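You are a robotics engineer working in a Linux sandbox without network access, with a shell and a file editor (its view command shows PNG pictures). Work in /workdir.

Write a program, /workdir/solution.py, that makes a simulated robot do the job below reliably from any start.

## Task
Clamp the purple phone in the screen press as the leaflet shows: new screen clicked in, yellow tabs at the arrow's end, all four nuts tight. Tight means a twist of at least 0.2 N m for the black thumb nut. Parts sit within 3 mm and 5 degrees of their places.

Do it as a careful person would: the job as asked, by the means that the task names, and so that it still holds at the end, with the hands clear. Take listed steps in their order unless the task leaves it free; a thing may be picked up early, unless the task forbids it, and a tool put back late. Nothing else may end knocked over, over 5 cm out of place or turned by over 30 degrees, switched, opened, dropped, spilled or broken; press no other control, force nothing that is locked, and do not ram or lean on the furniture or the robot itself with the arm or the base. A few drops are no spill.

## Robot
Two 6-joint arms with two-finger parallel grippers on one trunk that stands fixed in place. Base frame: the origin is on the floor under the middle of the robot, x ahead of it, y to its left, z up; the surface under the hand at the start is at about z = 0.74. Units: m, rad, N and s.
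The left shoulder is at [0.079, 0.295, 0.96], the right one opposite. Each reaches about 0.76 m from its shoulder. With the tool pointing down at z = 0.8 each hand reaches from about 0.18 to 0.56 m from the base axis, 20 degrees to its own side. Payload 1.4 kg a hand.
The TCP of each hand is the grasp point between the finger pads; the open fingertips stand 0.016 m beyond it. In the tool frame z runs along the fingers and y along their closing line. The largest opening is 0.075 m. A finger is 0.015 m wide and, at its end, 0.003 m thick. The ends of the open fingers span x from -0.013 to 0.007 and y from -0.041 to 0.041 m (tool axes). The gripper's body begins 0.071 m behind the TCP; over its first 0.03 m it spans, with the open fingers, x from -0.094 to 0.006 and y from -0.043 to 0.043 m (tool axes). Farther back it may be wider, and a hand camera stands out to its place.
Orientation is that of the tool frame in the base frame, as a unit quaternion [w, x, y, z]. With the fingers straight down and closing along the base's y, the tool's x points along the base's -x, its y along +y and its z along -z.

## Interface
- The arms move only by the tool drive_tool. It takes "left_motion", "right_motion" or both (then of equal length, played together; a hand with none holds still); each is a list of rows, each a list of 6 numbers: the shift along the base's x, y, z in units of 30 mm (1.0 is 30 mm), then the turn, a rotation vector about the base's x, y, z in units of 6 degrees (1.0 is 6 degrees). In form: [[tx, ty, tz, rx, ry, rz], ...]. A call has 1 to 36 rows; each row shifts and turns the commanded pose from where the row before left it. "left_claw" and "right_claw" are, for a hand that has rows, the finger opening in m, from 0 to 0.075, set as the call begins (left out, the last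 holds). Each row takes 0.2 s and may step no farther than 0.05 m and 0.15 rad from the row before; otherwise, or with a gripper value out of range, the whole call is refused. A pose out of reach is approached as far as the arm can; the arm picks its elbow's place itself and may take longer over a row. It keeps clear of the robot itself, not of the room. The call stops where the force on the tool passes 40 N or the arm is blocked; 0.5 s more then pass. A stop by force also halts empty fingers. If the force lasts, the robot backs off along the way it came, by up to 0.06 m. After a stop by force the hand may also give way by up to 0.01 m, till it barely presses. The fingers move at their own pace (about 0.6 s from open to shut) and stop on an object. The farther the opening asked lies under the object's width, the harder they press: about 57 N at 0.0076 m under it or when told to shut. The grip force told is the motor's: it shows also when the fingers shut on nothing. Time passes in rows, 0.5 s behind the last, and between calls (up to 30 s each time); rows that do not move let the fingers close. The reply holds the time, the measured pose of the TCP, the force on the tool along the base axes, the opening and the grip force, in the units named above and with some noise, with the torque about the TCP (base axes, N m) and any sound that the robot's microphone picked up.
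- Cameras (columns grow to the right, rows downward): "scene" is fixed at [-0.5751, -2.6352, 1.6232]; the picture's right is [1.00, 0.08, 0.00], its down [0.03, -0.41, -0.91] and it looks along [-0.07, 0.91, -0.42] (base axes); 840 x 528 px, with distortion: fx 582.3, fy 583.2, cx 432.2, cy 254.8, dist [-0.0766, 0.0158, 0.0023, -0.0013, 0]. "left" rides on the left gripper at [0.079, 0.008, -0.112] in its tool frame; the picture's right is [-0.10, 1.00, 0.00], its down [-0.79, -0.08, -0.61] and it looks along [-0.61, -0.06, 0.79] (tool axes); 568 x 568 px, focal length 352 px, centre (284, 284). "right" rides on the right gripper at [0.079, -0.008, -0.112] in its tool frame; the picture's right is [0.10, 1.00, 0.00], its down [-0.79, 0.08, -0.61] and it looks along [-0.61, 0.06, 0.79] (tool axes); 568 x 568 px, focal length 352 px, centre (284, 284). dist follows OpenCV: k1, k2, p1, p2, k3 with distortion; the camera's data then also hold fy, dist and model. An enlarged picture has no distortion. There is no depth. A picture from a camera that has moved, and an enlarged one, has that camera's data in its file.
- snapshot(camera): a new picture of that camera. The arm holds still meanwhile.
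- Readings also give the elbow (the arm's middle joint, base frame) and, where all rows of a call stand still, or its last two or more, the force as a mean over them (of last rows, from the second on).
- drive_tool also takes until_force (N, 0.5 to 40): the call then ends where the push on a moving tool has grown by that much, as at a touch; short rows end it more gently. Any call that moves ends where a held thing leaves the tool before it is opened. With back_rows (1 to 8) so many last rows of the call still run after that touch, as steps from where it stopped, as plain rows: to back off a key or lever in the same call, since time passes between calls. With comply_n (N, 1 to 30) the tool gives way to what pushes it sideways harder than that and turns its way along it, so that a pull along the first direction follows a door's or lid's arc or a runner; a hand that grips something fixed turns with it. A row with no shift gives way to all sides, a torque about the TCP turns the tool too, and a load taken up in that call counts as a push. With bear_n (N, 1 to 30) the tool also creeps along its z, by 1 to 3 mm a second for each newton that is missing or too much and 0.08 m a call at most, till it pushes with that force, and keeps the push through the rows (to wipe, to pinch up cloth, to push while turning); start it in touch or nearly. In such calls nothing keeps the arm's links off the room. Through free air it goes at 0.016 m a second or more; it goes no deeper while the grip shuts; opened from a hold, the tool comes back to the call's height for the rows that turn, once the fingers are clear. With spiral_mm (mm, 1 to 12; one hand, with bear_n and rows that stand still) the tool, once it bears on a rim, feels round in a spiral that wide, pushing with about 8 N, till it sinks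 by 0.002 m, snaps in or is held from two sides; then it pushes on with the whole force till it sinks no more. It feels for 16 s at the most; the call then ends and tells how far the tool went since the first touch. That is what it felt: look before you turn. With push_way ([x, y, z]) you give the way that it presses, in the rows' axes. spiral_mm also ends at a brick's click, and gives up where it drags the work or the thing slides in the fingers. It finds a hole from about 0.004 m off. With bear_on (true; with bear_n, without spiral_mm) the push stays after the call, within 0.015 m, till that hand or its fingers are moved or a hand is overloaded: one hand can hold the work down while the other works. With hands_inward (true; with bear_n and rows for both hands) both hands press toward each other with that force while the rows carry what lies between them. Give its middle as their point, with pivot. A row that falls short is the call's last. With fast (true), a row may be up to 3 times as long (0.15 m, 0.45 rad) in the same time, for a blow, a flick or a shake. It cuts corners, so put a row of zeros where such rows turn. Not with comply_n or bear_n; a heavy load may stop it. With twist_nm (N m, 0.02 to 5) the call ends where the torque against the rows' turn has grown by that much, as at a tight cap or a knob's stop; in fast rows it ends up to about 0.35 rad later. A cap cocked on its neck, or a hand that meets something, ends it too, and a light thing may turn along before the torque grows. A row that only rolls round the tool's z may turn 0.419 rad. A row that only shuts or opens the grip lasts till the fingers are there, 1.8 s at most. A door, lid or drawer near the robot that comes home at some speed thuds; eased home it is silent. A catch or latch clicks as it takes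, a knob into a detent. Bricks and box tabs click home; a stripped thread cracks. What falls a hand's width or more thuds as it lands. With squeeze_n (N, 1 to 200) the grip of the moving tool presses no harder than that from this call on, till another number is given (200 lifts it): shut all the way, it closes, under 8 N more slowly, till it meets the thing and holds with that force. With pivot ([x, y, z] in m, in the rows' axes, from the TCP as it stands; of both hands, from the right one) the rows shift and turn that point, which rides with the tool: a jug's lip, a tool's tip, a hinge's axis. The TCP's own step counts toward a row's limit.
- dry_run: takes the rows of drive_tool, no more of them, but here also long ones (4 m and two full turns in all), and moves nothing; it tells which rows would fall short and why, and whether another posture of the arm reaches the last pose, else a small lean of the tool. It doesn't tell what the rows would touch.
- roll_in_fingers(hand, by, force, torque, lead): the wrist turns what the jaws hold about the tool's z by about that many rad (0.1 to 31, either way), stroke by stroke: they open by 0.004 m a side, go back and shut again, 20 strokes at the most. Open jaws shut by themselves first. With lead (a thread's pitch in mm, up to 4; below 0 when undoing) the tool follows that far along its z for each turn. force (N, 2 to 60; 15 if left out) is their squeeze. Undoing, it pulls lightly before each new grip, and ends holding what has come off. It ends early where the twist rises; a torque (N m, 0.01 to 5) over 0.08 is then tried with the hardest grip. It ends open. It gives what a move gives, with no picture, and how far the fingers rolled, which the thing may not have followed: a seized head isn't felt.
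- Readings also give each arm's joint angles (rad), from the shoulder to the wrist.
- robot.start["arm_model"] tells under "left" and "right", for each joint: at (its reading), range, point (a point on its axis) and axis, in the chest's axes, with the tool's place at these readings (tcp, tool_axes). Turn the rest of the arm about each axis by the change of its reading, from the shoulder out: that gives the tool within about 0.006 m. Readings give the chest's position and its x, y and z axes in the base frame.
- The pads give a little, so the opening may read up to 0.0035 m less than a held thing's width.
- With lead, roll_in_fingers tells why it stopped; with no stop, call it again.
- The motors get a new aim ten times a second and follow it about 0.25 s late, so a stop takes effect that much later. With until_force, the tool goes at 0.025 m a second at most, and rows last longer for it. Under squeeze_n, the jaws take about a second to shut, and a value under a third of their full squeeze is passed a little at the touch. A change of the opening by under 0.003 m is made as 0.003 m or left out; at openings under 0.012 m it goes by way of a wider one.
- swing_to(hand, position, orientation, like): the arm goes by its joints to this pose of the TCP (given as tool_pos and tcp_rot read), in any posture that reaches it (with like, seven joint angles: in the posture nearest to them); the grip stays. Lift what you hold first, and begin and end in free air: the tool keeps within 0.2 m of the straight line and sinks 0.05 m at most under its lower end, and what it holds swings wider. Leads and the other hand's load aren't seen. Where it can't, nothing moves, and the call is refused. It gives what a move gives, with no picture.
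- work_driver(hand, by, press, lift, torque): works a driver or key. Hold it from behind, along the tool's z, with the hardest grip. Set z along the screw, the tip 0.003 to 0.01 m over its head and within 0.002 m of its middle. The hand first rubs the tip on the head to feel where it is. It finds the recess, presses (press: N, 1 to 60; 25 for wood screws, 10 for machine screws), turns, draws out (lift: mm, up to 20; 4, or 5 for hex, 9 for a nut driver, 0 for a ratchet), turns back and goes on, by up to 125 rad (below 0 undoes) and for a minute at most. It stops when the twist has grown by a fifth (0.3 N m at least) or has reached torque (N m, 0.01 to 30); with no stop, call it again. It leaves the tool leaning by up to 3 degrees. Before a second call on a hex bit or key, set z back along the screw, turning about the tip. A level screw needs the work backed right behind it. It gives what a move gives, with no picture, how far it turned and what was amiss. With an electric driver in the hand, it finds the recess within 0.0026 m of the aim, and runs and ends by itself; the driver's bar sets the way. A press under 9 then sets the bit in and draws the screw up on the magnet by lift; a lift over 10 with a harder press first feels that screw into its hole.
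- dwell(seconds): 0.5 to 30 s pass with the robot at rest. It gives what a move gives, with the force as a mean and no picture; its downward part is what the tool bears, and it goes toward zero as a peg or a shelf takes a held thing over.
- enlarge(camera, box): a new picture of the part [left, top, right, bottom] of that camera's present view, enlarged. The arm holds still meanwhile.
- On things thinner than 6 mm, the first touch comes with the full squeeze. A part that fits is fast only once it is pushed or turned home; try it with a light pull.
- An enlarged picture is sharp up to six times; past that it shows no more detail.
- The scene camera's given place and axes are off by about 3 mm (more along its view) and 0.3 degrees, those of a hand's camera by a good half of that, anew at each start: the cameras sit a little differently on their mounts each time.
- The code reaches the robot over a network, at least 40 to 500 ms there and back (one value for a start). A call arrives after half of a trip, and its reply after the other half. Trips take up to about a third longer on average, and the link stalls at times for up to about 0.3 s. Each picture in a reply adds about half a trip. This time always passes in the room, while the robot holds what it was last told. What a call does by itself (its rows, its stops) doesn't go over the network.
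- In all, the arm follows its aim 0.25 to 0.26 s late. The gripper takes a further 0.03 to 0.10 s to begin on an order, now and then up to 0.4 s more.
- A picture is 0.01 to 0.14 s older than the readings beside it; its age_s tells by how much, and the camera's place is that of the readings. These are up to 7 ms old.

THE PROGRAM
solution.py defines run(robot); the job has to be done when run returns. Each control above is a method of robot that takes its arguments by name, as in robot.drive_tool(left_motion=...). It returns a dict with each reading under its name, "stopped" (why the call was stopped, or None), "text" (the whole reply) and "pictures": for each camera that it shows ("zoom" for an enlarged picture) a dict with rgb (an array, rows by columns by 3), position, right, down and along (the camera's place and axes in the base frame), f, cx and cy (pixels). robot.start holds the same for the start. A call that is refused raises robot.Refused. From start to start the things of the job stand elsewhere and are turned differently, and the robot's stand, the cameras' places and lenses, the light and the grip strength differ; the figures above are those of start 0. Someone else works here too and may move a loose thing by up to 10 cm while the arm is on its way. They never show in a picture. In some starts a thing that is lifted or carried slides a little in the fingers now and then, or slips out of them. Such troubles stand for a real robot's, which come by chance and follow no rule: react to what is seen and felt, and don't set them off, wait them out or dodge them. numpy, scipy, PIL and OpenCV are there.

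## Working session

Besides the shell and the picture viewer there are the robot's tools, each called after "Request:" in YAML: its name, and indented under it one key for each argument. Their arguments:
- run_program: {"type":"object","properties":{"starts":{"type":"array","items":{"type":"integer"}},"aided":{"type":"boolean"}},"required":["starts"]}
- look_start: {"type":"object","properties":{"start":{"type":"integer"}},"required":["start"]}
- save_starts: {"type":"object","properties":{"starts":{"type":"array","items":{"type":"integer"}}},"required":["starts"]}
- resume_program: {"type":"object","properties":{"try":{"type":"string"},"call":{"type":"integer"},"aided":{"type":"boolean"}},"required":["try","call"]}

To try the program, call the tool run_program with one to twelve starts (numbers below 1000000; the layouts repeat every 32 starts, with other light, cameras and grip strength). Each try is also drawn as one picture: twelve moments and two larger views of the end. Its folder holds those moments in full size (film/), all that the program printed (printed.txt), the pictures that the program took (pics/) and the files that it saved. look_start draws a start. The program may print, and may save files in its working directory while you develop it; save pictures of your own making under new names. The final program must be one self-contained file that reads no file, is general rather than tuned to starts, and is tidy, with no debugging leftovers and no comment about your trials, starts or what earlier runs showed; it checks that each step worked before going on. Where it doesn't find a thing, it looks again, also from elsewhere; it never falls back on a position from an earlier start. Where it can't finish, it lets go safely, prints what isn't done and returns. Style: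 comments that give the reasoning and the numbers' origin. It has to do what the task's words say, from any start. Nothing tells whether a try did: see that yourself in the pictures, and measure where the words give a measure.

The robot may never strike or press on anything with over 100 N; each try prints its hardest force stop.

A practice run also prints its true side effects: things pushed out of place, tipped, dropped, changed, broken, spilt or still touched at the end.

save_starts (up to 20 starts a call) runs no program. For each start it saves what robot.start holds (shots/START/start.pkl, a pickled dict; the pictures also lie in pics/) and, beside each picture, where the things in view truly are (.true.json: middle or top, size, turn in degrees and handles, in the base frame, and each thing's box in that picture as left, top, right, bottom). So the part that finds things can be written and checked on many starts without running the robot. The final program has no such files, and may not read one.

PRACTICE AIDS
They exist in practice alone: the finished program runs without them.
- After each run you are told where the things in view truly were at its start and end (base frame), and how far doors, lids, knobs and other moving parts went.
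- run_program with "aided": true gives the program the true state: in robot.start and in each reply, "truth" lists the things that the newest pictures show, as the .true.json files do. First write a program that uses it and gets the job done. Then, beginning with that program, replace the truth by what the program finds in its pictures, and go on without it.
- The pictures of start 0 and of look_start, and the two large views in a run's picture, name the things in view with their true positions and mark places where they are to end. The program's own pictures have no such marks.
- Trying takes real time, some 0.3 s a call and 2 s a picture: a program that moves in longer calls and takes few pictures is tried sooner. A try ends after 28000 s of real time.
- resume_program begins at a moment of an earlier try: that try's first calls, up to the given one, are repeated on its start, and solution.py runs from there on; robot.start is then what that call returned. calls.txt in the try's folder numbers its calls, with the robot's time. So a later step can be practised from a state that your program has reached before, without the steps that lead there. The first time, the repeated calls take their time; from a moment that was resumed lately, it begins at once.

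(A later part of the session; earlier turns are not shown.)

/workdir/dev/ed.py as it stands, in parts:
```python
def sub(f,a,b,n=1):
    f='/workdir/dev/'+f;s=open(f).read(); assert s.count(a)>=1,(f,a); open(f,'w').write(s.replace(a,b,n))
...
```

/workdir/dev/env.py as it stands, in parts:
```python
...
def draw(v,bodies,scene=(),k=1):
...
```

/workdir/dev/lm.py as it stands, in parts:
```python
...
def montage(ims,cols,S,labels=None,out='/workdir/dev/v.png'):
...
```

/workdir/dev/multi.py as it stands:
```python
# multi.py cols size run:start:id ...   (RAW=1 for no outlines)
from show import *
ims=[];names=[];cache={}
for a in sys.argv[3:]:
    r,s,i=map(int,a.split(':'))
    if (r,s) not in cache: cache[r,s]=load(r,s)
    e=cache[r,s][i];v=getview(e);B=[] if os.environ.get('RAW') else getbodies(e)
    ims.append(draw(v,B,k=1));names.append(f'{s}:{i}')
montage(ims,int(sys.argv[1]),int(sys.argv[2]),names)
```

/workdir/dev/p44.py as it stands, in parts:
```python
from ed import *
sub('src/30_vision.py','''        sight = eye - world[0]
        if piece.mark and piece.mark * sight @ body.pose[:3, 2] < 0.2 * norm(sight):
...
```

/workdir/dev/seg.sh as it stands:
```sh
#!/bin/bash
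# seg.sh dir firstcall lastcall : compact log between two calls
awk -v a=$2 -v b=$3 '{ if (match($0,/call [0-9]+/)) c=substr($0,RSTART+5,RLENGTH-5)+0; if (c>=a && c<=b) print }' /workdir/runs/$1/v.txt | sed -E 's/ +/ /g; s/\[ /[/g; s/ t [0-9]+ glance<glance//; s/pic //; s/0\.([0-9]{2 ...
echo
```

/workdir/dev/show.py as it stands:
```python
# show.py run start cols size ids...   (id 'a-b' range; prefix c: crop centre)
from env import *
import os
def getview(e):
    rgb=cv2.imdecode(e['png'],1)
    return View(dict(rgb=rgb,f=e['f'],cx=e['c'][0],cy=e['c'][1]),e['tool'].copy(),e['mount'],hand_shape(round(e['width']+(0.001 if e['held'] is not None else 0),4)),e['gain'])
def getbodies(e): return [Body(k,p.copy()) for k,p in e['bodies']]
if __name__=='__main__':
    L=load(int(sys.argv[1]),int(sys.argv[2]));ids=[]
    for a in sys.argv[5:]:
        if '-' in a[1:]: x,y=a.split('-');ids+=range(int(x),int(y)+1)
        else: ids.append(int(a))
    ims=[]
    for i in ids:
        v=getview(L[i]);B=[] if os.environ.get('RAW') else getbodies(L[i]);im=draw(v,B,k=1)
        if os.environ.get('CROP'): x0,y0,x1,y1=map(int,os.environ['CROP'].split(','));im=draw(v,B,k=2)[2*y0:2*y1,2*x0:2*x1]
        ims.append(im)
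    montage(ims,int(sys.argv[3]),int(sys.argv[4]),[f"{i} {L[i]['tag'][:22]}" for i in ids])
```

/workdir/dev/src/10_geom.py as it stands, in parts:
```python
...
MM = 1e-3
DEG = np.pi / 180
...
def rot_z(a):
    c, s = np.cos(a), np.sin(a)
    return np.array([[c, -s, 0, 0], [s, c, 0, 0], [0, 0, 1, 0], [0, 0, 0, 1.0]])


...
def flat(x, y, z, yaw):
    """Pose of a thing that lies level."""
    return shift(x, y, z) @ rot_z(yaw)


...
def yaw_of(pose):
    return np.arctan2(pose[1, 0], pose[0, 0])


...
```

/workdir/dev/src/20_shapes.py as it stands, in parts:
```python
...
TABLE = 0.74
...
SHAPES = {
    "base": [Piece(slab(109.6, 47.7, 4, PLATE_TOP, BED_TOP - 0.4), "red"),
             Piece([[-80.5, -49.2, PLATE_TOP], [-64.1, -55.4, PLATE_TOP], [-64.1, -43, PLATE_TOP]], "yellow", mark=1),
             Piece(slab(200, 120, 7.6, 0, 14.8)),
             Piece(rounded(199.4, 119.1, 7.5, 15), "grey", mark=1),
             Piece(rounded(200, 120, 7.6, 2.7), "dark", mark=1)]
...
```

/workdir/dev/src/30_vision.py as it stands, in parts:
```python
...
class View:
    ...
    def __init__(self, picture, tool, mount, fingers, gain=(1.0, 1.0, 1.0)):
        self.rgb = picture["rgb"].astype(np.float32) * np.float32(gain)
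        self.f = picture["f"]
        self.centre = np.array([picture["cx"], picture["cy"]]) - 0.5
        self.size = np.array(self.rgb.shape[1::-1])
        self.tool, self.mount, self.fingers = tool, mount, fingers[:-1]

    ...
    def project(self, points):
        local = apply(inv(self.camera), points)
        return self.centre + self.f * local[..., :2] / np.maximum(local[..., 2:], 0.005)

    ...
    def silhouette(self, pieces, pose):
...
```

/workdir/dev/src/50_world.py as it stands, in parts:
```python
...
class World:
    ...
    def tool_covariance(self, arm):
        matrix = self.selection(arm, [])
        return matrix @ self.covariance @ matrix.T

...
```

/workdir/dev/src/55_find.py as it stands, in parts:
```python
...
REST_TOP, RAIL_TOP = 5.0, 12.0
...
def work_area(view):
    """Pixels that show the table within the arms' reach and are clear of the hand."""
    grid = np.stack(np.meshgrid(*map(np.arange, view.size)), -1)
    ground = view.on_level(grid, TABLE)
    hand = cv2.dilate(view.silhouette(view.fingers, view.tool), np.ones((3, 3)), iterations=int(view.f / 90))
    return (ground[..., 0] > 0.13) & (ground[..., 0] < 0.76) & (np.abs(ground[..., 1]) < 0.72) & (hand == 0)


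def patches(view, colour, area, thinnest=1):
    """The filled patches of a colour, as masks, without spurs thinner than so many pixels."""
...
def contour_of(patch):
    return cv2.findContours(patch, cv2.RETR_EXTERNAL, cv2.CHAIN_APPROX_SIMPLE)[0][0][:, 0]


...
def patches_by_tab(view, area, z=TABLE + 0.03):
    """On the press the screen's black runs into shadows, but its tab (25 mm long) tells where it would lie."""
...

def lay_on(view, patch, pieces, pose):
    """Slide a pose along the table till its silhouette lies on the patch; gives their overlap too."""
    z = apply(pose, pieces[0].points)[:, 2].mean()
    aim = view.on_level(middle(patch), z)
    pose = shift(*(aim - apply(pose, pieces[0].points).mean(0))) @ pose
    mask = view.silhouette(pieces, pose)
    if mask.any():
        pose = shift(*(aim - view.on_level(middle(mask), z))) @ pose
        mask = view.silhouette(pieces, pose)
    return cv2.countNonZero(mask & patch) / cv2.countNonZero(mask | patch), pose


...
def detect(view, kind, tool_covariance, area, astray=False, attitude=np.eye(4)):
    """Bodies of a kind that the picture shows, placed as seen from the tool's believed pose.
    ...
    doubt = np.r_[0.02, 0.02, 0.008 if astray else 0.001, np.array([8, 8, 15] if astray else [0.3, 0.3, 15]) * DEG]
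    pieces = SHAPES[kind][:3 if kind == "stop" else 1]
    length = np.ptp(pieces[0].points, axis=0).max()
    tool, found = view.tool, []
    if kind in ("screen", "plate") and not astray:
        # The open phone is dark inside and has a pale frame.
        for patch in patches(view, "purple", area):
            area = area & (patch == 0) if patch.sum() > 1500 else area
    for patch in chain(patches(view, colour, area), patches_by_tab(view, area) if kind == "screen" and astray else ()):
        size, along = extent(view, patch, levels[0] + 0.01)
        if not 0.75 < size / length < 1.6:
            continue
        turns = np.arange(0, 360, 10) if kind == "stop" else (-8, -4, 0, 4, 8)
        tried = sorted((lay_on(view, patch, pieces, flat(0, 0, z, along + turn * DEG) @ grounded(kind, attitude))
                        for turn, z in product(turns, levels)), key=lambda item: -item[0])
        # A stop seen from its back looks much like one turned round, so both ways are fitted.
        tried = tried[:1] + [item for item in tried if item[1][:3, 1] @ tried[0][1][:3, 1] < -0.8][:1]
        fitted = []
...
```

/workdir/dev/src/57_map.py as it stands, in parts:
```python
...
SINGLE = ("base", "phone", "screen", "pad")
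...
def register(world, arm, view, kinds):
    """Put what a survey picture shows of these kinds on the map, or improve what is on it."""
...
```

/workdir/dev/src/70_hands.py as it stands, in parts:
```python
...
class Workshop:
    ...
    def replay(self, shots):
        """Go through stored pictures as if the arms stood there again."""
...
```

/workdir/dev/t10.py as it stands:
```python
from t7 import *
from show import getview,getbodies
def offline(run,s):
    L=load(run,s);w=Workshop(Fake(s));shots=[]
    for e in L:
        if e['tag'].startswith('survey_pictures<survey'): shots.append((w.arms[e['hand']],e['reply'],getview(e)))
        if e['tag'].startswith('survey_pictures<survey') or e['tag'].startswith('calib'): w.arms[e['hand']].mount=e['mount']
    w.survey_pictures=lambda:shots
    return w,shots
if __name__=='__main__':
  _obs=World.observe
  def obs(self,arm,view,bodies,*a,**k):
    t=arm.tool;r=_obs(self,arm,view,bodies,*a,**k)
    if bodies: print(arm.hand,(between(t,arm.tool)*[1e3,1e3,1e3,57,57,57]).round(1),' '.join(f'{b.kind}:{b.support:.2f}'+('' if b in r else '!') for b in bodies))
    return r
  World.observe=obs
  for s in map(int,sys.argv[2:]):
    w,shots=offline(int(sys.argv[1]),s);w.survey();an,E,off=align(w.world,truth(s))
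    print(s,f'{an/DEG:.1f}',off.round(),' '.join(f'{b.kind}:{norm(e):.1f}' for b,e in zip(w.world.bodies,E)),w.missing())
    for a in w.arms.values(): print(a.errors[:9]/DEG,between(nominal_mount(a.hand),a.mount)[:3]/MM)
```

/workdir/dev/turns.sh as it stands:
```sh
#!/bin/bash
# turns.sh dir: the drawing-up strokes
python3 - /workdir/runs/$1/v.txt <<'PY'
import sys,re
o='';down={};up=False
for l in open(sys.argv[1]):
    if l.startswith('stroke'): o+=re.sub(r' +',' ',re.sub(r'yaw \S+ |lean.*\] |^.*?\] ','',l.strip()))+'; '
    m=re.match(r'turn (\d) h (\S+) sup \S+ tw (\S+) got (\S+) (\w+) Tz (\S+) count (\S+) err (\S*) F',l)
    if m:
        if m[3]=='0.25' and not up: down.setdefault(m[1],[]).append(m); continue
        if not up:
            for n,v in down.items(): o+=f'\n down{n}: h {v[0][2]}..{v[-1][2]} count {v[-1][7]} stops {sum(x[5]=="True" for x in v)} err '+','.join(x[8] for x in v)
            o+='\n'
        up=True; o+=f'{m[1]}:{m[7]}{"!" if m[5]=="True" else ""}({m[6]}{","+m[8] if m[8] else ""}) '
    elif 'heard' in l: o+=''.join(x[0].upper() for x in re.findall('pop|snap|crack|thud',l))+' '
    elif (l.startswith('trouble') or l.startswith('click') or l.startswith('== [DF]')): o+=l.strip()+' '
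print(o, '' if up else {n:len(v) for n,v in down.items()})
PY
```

```bash
cd /workdir/dev; cp -r src src_bak8; cat ed.py; cat > p58.py <<'E'
from ed import *
sub('30_vision','''        self.rgb = picture["rgb"].astype(np.float32) * np.float32(gain)
''','''        # A camera that exposes long burns white things out. What is burnt was brighter, and is put back so.
        raw = picture["rgb"].astype(np.float32)
        self.burnt = np.clip((raw.min(-1) - 238) / 14, 0, 1) * (np.mean(gain) < 0.85)
        self.rgb = raw * (1 + 0.15 * self.burnt[..., None]) * np.float32(gain)
''')
sub('55_find','''def lay_on(''','''def patches_by_shadow(view, area):
    """Burnt out, the plate is no bluer than its rest, but its shadow still frames it. The picture is laid flat,
    at 2 mm a pixel, and searched for a burnt oblong of the plate's size in a pale frame."""
    if np.mean(view.burnt * area) < 0.01:
        return
    x, y = np.mgrid[0.13:0.76:0.002, -0.72:0.72:0.002]
    pixels = view.project(np.dstack([x, y, np.full(x.shape, TABLE + (RAIL_TOP + 10) * MM)])).astype(np.float32)
    pale = (view.rgb.min(-1) > 0.8 * view.rgb.max(-1)) & (view.rgb.min(-1) > 90)
    burnt, shade = (cv2.remap(np.float32(share * area), pixels, None, cv2.INTER_LINEAR)
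                    for share in (view.burnt, (1 - view.burnt) * pale))
    half, tried = SHAPES["plate"][1].points.max(0)[:2], []
    for yaw in np.arange(0, 180, 4) * DEG:
        local = np.dstack(np.mgrid[-0.076:0.077:0.002, -0.076:0.077:0.002]) @ rot_z(yaw)[:2, :2]
        outside = (np.abs(local) - half).max(-1)
        inner, frame = outside < -0.001, np.abs(outside - 0.003) < 0.002
        score = 2 * cv2.filter2D(burnt, -1, inner / inner.sum()) + cv2.filter2D(shade, -1, frame / frame.sum()) - 2
        tried.append((score.max(), flat(x.flat[score.argmax()], y.flat[score.argmax()], TABLE + RAIL_TOP * MM, yaw)))
    score, pose = max(tried, key=lambda item: item[0])
    if score > 0.2:
        yield view.silhouette(SHAPES["plate"], pose)


def lay_on(''')
sub('55_find','''    for patch in chain(patches(view, colour, area), patches_by_tab(view, area) if kind == "screen" and astray else ()):
''','''    for patch in chain(patches(view, colour, area), patches_by_tab(view, area) if kind == "screen" and astray else (),
                       patches_by_shadow(view, area) if kind == "plate" else ()):
''')
E
python3 p58.py; cat > t51.py <<'E'
from t10 import *
import env
_d=env.detect
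for run,s in [(65,50),(65,59),(64,28),(65,48),(64,16)]:
    w,shots=offline(run,s)
    for arm, view in w.replay(shots): register(w.world, arm, view, SINGLE)
    ims=[];names=[]
    for arm, view in w.replay(shots):
        area=work_area(view); t=time.time()
        P=list(patches_by_shadow(view,area)); t=time.time()-t
        found=detect(view,'plate',w.world.tool_covariance(arm),area)
        if P or found: print(s,arm.hand,len(P),round(t,2),[(b.pose[:3,3].round(3).tolist(),round(yaw_of(b.pose)/DEG),round(b.support,2),b.samples) for b in found])
        if P and s==50:
            im=draw(view,found); cv2.drawContours(im,[contour_of(P[0])],-1,(255,0,0),1); ims.append(im); names.append(str(len(ims)))
    if s==50: montage(ims,3,568,names)
E
python3 t51.py
```

```text
def sub(f,a,b,n=1):
    f='/workdir/dev/'+f;s=open(f).read(); assert s.count(a)>=1,(f,a); open(f,'w').write(s.replace(a,b,n))
def cut(f,start,end,new):
    f='/workdir/dev/'+f;s=open(f).read();a=s.index(start);b=s.index(end,a) if end else len(s);open(f,'w').write(s[:a]+new+s[b:])Traceback (most recent call last):
  File "/workdir/dev/p58.py", line 2, in <module>
    sub('30_vision','''        self.rgb = picture["rgb"].astype(np.float32) * np.float32(gain)
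    ~~~^^^^^^^^^^^^^^^^^^^^^^^^^^^^^^^^^^^^^^^^^^^^^^^^^^^^^^^^^^^^^^^^^^^^^^^^^^^^^^^^^^^^^^^
    ''','''        # A camera that exposes long burns white things out. What is burnt was brighter, and is put back so.
    ^^^^^^^^^^^^^^^^^^^^^^^^^^^^^^^^^^^^^^^^^^^^^^^^^^^^^^^^^^^^^^^^^^^^^^^^^^^^^^^^^^^^^^^^^^^^^^^^^^^^^^^^^^^^^^^^^^^
    ...<2 lines>...
            self.rgb = raw * (1 + 0.15 * self.burnt[..., None]) * np.float32(gain)
            ^^^^^^^^^^^^^^^^^^^^^^^^^^^^^^^^^^^^^^^^^^^^^^^^^^^^^^^^^^^^^^^^^^^^^^
    ''')
    ^^^^
  File "/workdir/dev/ed.py", line 2, in sub
    f='/workdir/dev/'+f;s=open(f).read(); assert s.count(a)>=1,(f,a); open(f,'w').write(s.replace(a,b,n))
                          ~~~~^^^
FileNotFoundError: [Errno 2] No such file or directory: '/workdir/dev/30_vision'
Traceback (most recent call last):
  File "/workdir/dev/t51.py", line 5, in <module>
    w,shots=offline(run,s)
            ~~~~~~~^^^^^^^
  File "/workdir/dev/t10.py", line 4, in offline
    L=load(run,s);w=Workshop(Fake(s));shots=[]
                             ~~~~^^^
  File "/workdir/dev/env.py", line 9, in __init__
    def __init__(s,n): s.start=pickle.load(open(f'/workdir/shots/{n}/start.pkl','rb'))
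                                           ~~~~^^^^^^^^^^^^^^^^^^^^^^^^^^^^^^^^^^^^^^
FileNotFoundError: [Errno 2] No such file or directory: '/workdir/shots/50/start.pkl'
```

```bash
cd /workdir/dev; sed -i "s/sub('30_vision'/sub('src\/30_vision.py'/; s/sub('55_find'/sub('src\/55_find.py'/" p58.py; python3 p58.py
python3 - <<'E'
s=open('env.py').read()
s=s.replace("open(f'/workdir/shots/{n}/start.pkl','rb'))","open(f'/workdir/shots/{n%32}/start.pkl','rb'))")
open('env.py','w').write(s)
E
ls ../shots | tr '\n' ' '; python3 t51.py
```

```text
0 1 10 11 12 13 14 15 16 17 18 19 2 20 21 22 23 24 25 26 27 28 29 3 30 31 4 5 6 7 8 9 50 left 0 0.0 [([0.533, -0.21, 0.753], 91, 0.71, 38)]
50 right 1 1.16 []
50 right 1 1.13 [([0.531, -0.184, 0.751], 90, 0.84, 62)]
50 right 1 1.17 [([0.529, -0.184, 0.751], 90, 0.97, 52)]
50 right 1 1.15 []
59 left 0 0.0 [([0.676, 0.048, 0.752], 165, 0.72, 30)]
59 right 0 1.09 [([0.549, -0.072, 0.75], 90, 0.68, 66)]
59 right 1 1.12 []
28 left 0 0.0 [([0.566, -0.158, 0.752], 97, 0.68, 41)]
28 right 0 1.02 [([0.564, -0.158, 0.749], 97, 0.97, 60)]
28 right 0 1.13 [([0.564, -0.161, 0.751], 97, 0.98, 52)]
48 right 0 0.0 [([0.563, -0.191, 0.752], 92, 0.98, 68)]
48 right 0 1.03 [([0.56, -0.191, 0.75], 92, 0.68, 63)]
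48 right 1 1.16 [([0.561, -0.193, 0.751], 92, 0.98, 48)]
16 left 0 0.0 [([0.566, -0.215, 0.754], 93, 0.79, 41)]
16 right 0 0.0 [([0.563, -0.189, 0.753], 92, 0.95, 74)]
16 right 0 0.0 [([0.563, -0.19, 0.751], 92, 0.7, 63)]
16 right 0 1.05 [([0.562, -0.191, 0.751], 92, 0.97, 49)]
16 right 0 0.0 [([0.562, -0.191, 0.753], 92, 1.0, 46)]
16 right 0 0.0 [([0.561, -0.189, 0.75], 92, 0.64, 81)]
```

View /workdir/dev/v.png

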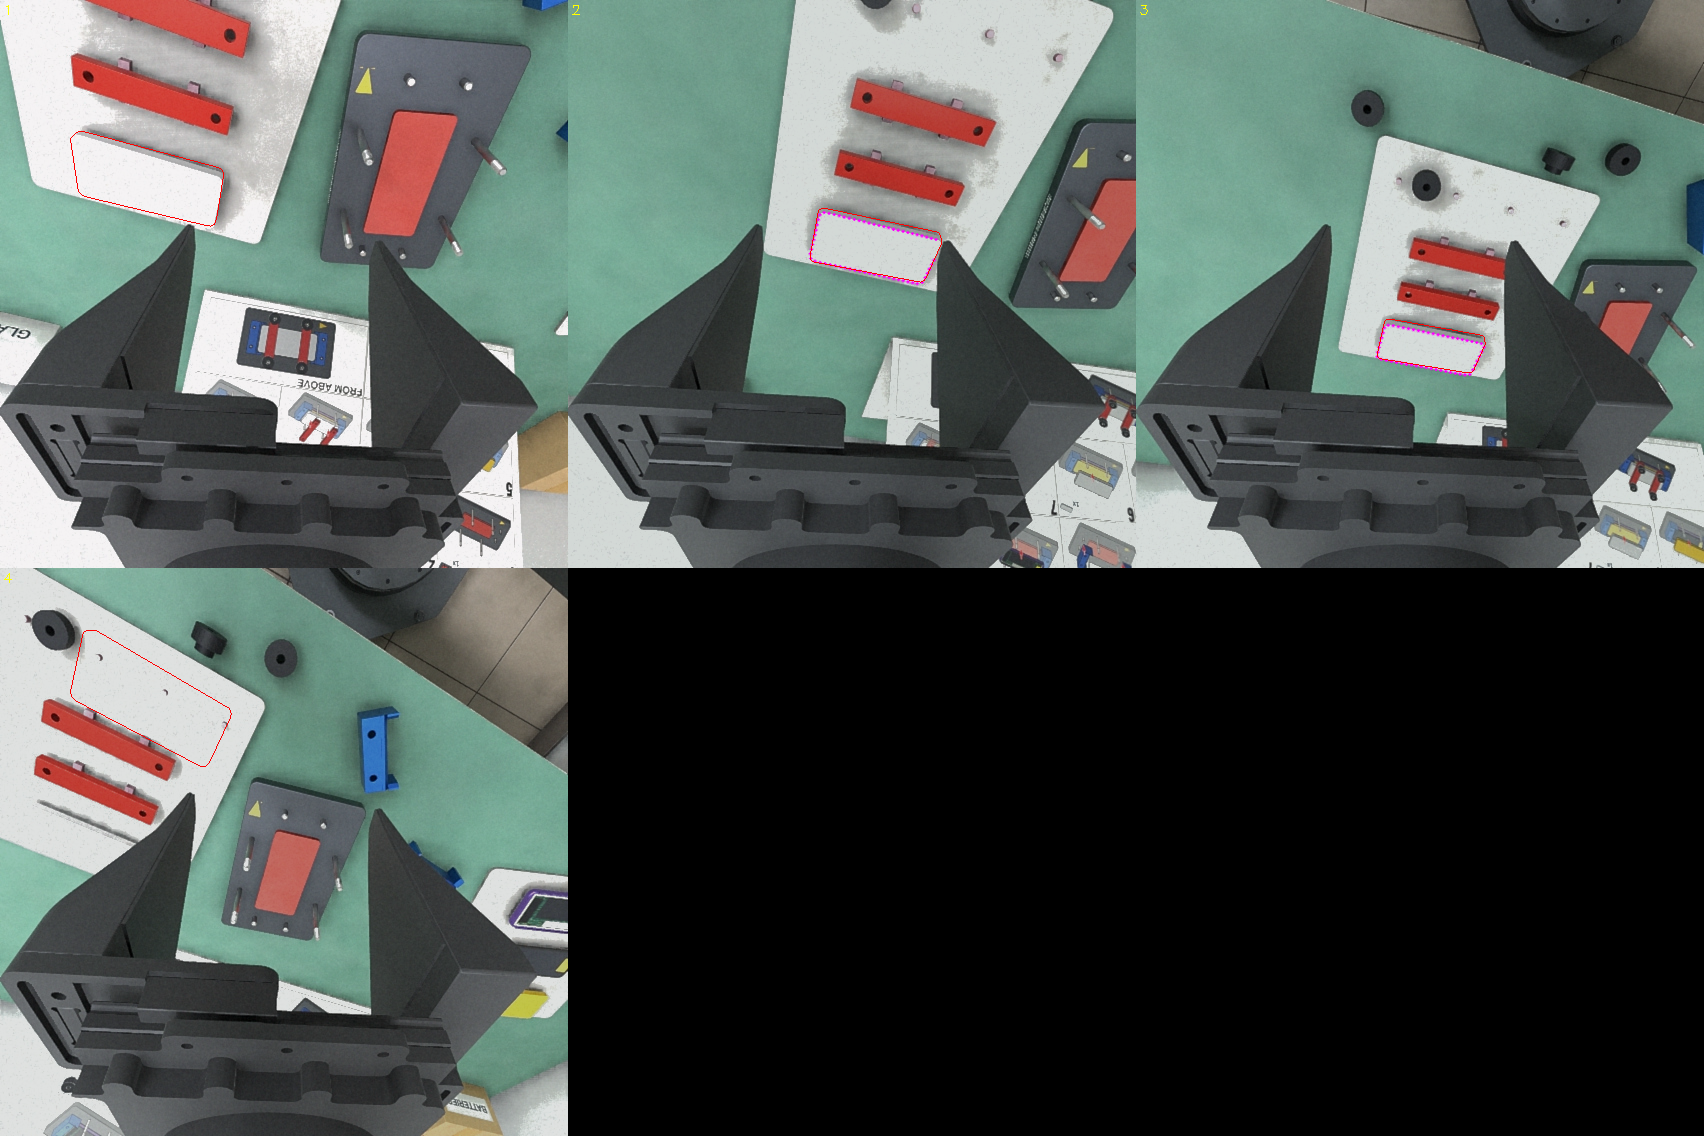

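```bash
cd /workdir/dev; ./turns.sh 065_start31; ./seg.sh 065_start31 755 832 300
```

```text
S click True left pitch -0 200; left pitch -0 200; left pitch 10 200; left pitch -0 200; P S 
 down3: h 4.62..-0.96 count 2140 stops 0 err ,,,,,,,,,,
 down1: h 4.45..-0.57 count 2139 stops 0 err ,,,,,,,,,,
 down0: h 5.04..-0.56 count 2140 stops 0 err ,,,,,,,,,,
 down2: h 4.55..-1.00 count 2140 stops 0 err ,,,,,,,,,,
1:2168(0.09) 2:2168(0.14) trouble 774 the base is not where it was trouble 787 the base is not where it was 3:2169(0.14) trouble 822 the base is not where it was trouble 831 the nuts would not tighten with the screen clicked in (the base is not where it was)  
 [173 call 755]; tool [0.1 0.3 0.6 -0.1 -0.1 0.1] pad:1.00 phone:.96 base:.93 stop:.94 bar:1.00 bar:.96 stop:1.00 nut:.82 plate:.95; settle left [-0.3 0. -0.8 -0. 0.3 0.1] F [2.8 0.7 0.4]; grip left 0.0 -> 0.0245 51.7 F [4.8 -1.7 0.7]; turn 1 h -.76 sup .82 tw 0.4 got 29 False Tz .09 count 2168 err 
[174 call 764]; tool [-0.1 0.1 -0.2 -0. 0. 0. ] pad:1.00 phone:1.00 base:.88 stop:.98 bar:1.00 bar:1.00 stop:.86 plate:1.00 nut:.76; settle left [-0.6 0.1 -0.1 0.3 0.2 -0.5] F [4.1 0.7 -0.1]
[175 call 766]; tool [0.1 0.6 -0.4 0. 0. 0. ] pad:1.00 phone:.72 base:.97 stop:.98 bar:1.00 bar:1.00 stop:.92 plate:1.00 nut:.75; settle left [-0.3 0.3 -0.1 0.2 0.3 -0.2] F [1.6 -0.1 -0.6]; grip left 0.0 -> 0.0243 52.1 F [-1.1 0.7 0.8]; turn 2 h -1.25 sup .75 tw 0.4 got 29 False Tz .14 count 2168 er
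[176 call 774]; tool [0. 0. 0. 0. 0. 0.] ; trouble 774 the base is not where it was; grip left 0.049300000000000004 -> 0.0494 0.1 F [8. 0. -0.9]
[177 call 780 t 1955 pictures_round<find_again]
[178 call 782 t 1957 pictures_round<find_again]
[179 call 784 t 1959 pictures_round<find_again]; found base [(array([467.5, 254.3, 739.5]), 0)]
[180 call 787]; caught up base [19. 3.4 0. -0. 0. 0.4]; tool [-0.3 -0. -2.1 -0. 0.2 -0. ] pad:.77 phone:.55 base:.93 stop:.98 bar:.82 bar:.86 stop:.99 plate:1.00; trouble 787 the base is not where it was; grip left 0.049 -> 0.049 0.0 F [8.5 0.1 -0.2]; call 791 drive_tool stopped ['left hand out of r
[181 call 793 t 1973 pictures_round<find_again]
[182 call 795 t 1975 pictures_round<find_again]
[183 call 797 t 1977 pictures_round<find_again]; found base [(array([482.5, 256.9, 740.1]), 0)]
[184 call 800]; tool [-0.3 -0. -2.4 0. 0.2 -0. ] pad:.99 base:.91 stop:.90 bar:.79 bar:.90 stop:.96 nut:.95 plate:1.00; settle left [-3.2 0.3 -2.5 0. 1. -0. ] F [10.1 -0.9 -1.1]
[185 call 811]; tool [-0.5 -0. -1.2 0. 0.2 0. ] bar:.67 bar:.96; settle left [-0.6 -0.5 0.1 -0.1 0.1 -0. ] F [0.6 0.7 0.7]; grip left 0.0 -> 0.0243 52.3 F [10.8 -0.5 3.1]; turn 3 h -1.18 sup .06 tw 0.4 got 29 False Tz .14 count 2169 err F [-10.1 2. 0.2]; grip left 0.039 -> 0.0393 0.0 F [-3.1 -0.2 -1
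[186 call 822]; tool [0. 0. 0. 0. 0. 0.] ; trouble 822 the base is not where it was; grip left 0.049300000000000004 -> 0.0492 0.1 F [0.4 0.7 -1. ]
[187 call 827 t 2044 pictures_round<find_again]
[188 call 829 t 2046 pictures_round<find_again]
[189 call 831 t 2048 pictures_round<find_again]; found base [(array([483.6, 255.2, 740.6]), 0)]; trouble 831 the nuts would not tighten with the screen clicked in (the base is not where it was); == FAILED in tighten 831 Traceback (most recent call last):; File "solution.py", line 2500, in steps; {'s
```

```bash
cd /workdir/dev; python3 multi.py 4 480 65:31:175 65:31:176 65:31:177 65:31:180 65:31:184 65:31:185 65:31:186 65:31:187; sed -n 765,776p ../runs/065_start31/calls.txt | cut -c1-250; grep -n "call 7[67][0-9]\|call 81\|call 82" ../runs/065_start31/v.txt | cut -c1-200; grep -n "stroke" ../runs/065_start31/v.txt
```

```text
765 1929.7 s drive_tool
766 1929.9 s snapshot
767 1933.3 s drive_tool
768 1936.2 s drive_tool
769 1937.4 s drive_tool
770 1939.9 s drive_tool
771 1941.4 s drive_tool
772 1943.3 s drive_tool
773 1946.3 s drive_tool
774 1946.5 s snapshot
775 1949.2 s drive_tool
776 1951.3 s drive_tool
858:  [pic 174 call 764 t 1926 glance<glance]
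861:  [pic 175 call 766 t 1930 glance<glance]
867:  [pic 176 call 774 t 1946 glance<glance]
889:  [pic 185 call 811 t 2012 glance<glance]
895:  [pic 186 call 822 t 2037 glance<glance]
899:  [pic 187 call 827 t 2044 pictures_round<find_again]
900:  [pic 188 call 829 t 2046 pictures_round<find_again]
550:stroke [528.2 290.  803.9] left yaw -0 pitch -0 lean 0 tip [-2.   0.   4.8] 200
551:stroke [436.  293.2 803.6] left yaw -0 pitch -0 lean 0 tip [-2.   0.   4.8] 200
552:stroke [525.9 217.9 805. ] left yaw -0 pitch 10 lean 0 tip [-0.8  0.   5. ] 200
553:stroke [433.6 221.2 804.5] left yaw -0 pitch -0 lean 0 tip [-2.   0.   4.8] 200
909:    self.persist(lambda: self.draw_up(strokes), 3, "the nuts would not tighten with the screen clicked in")
```

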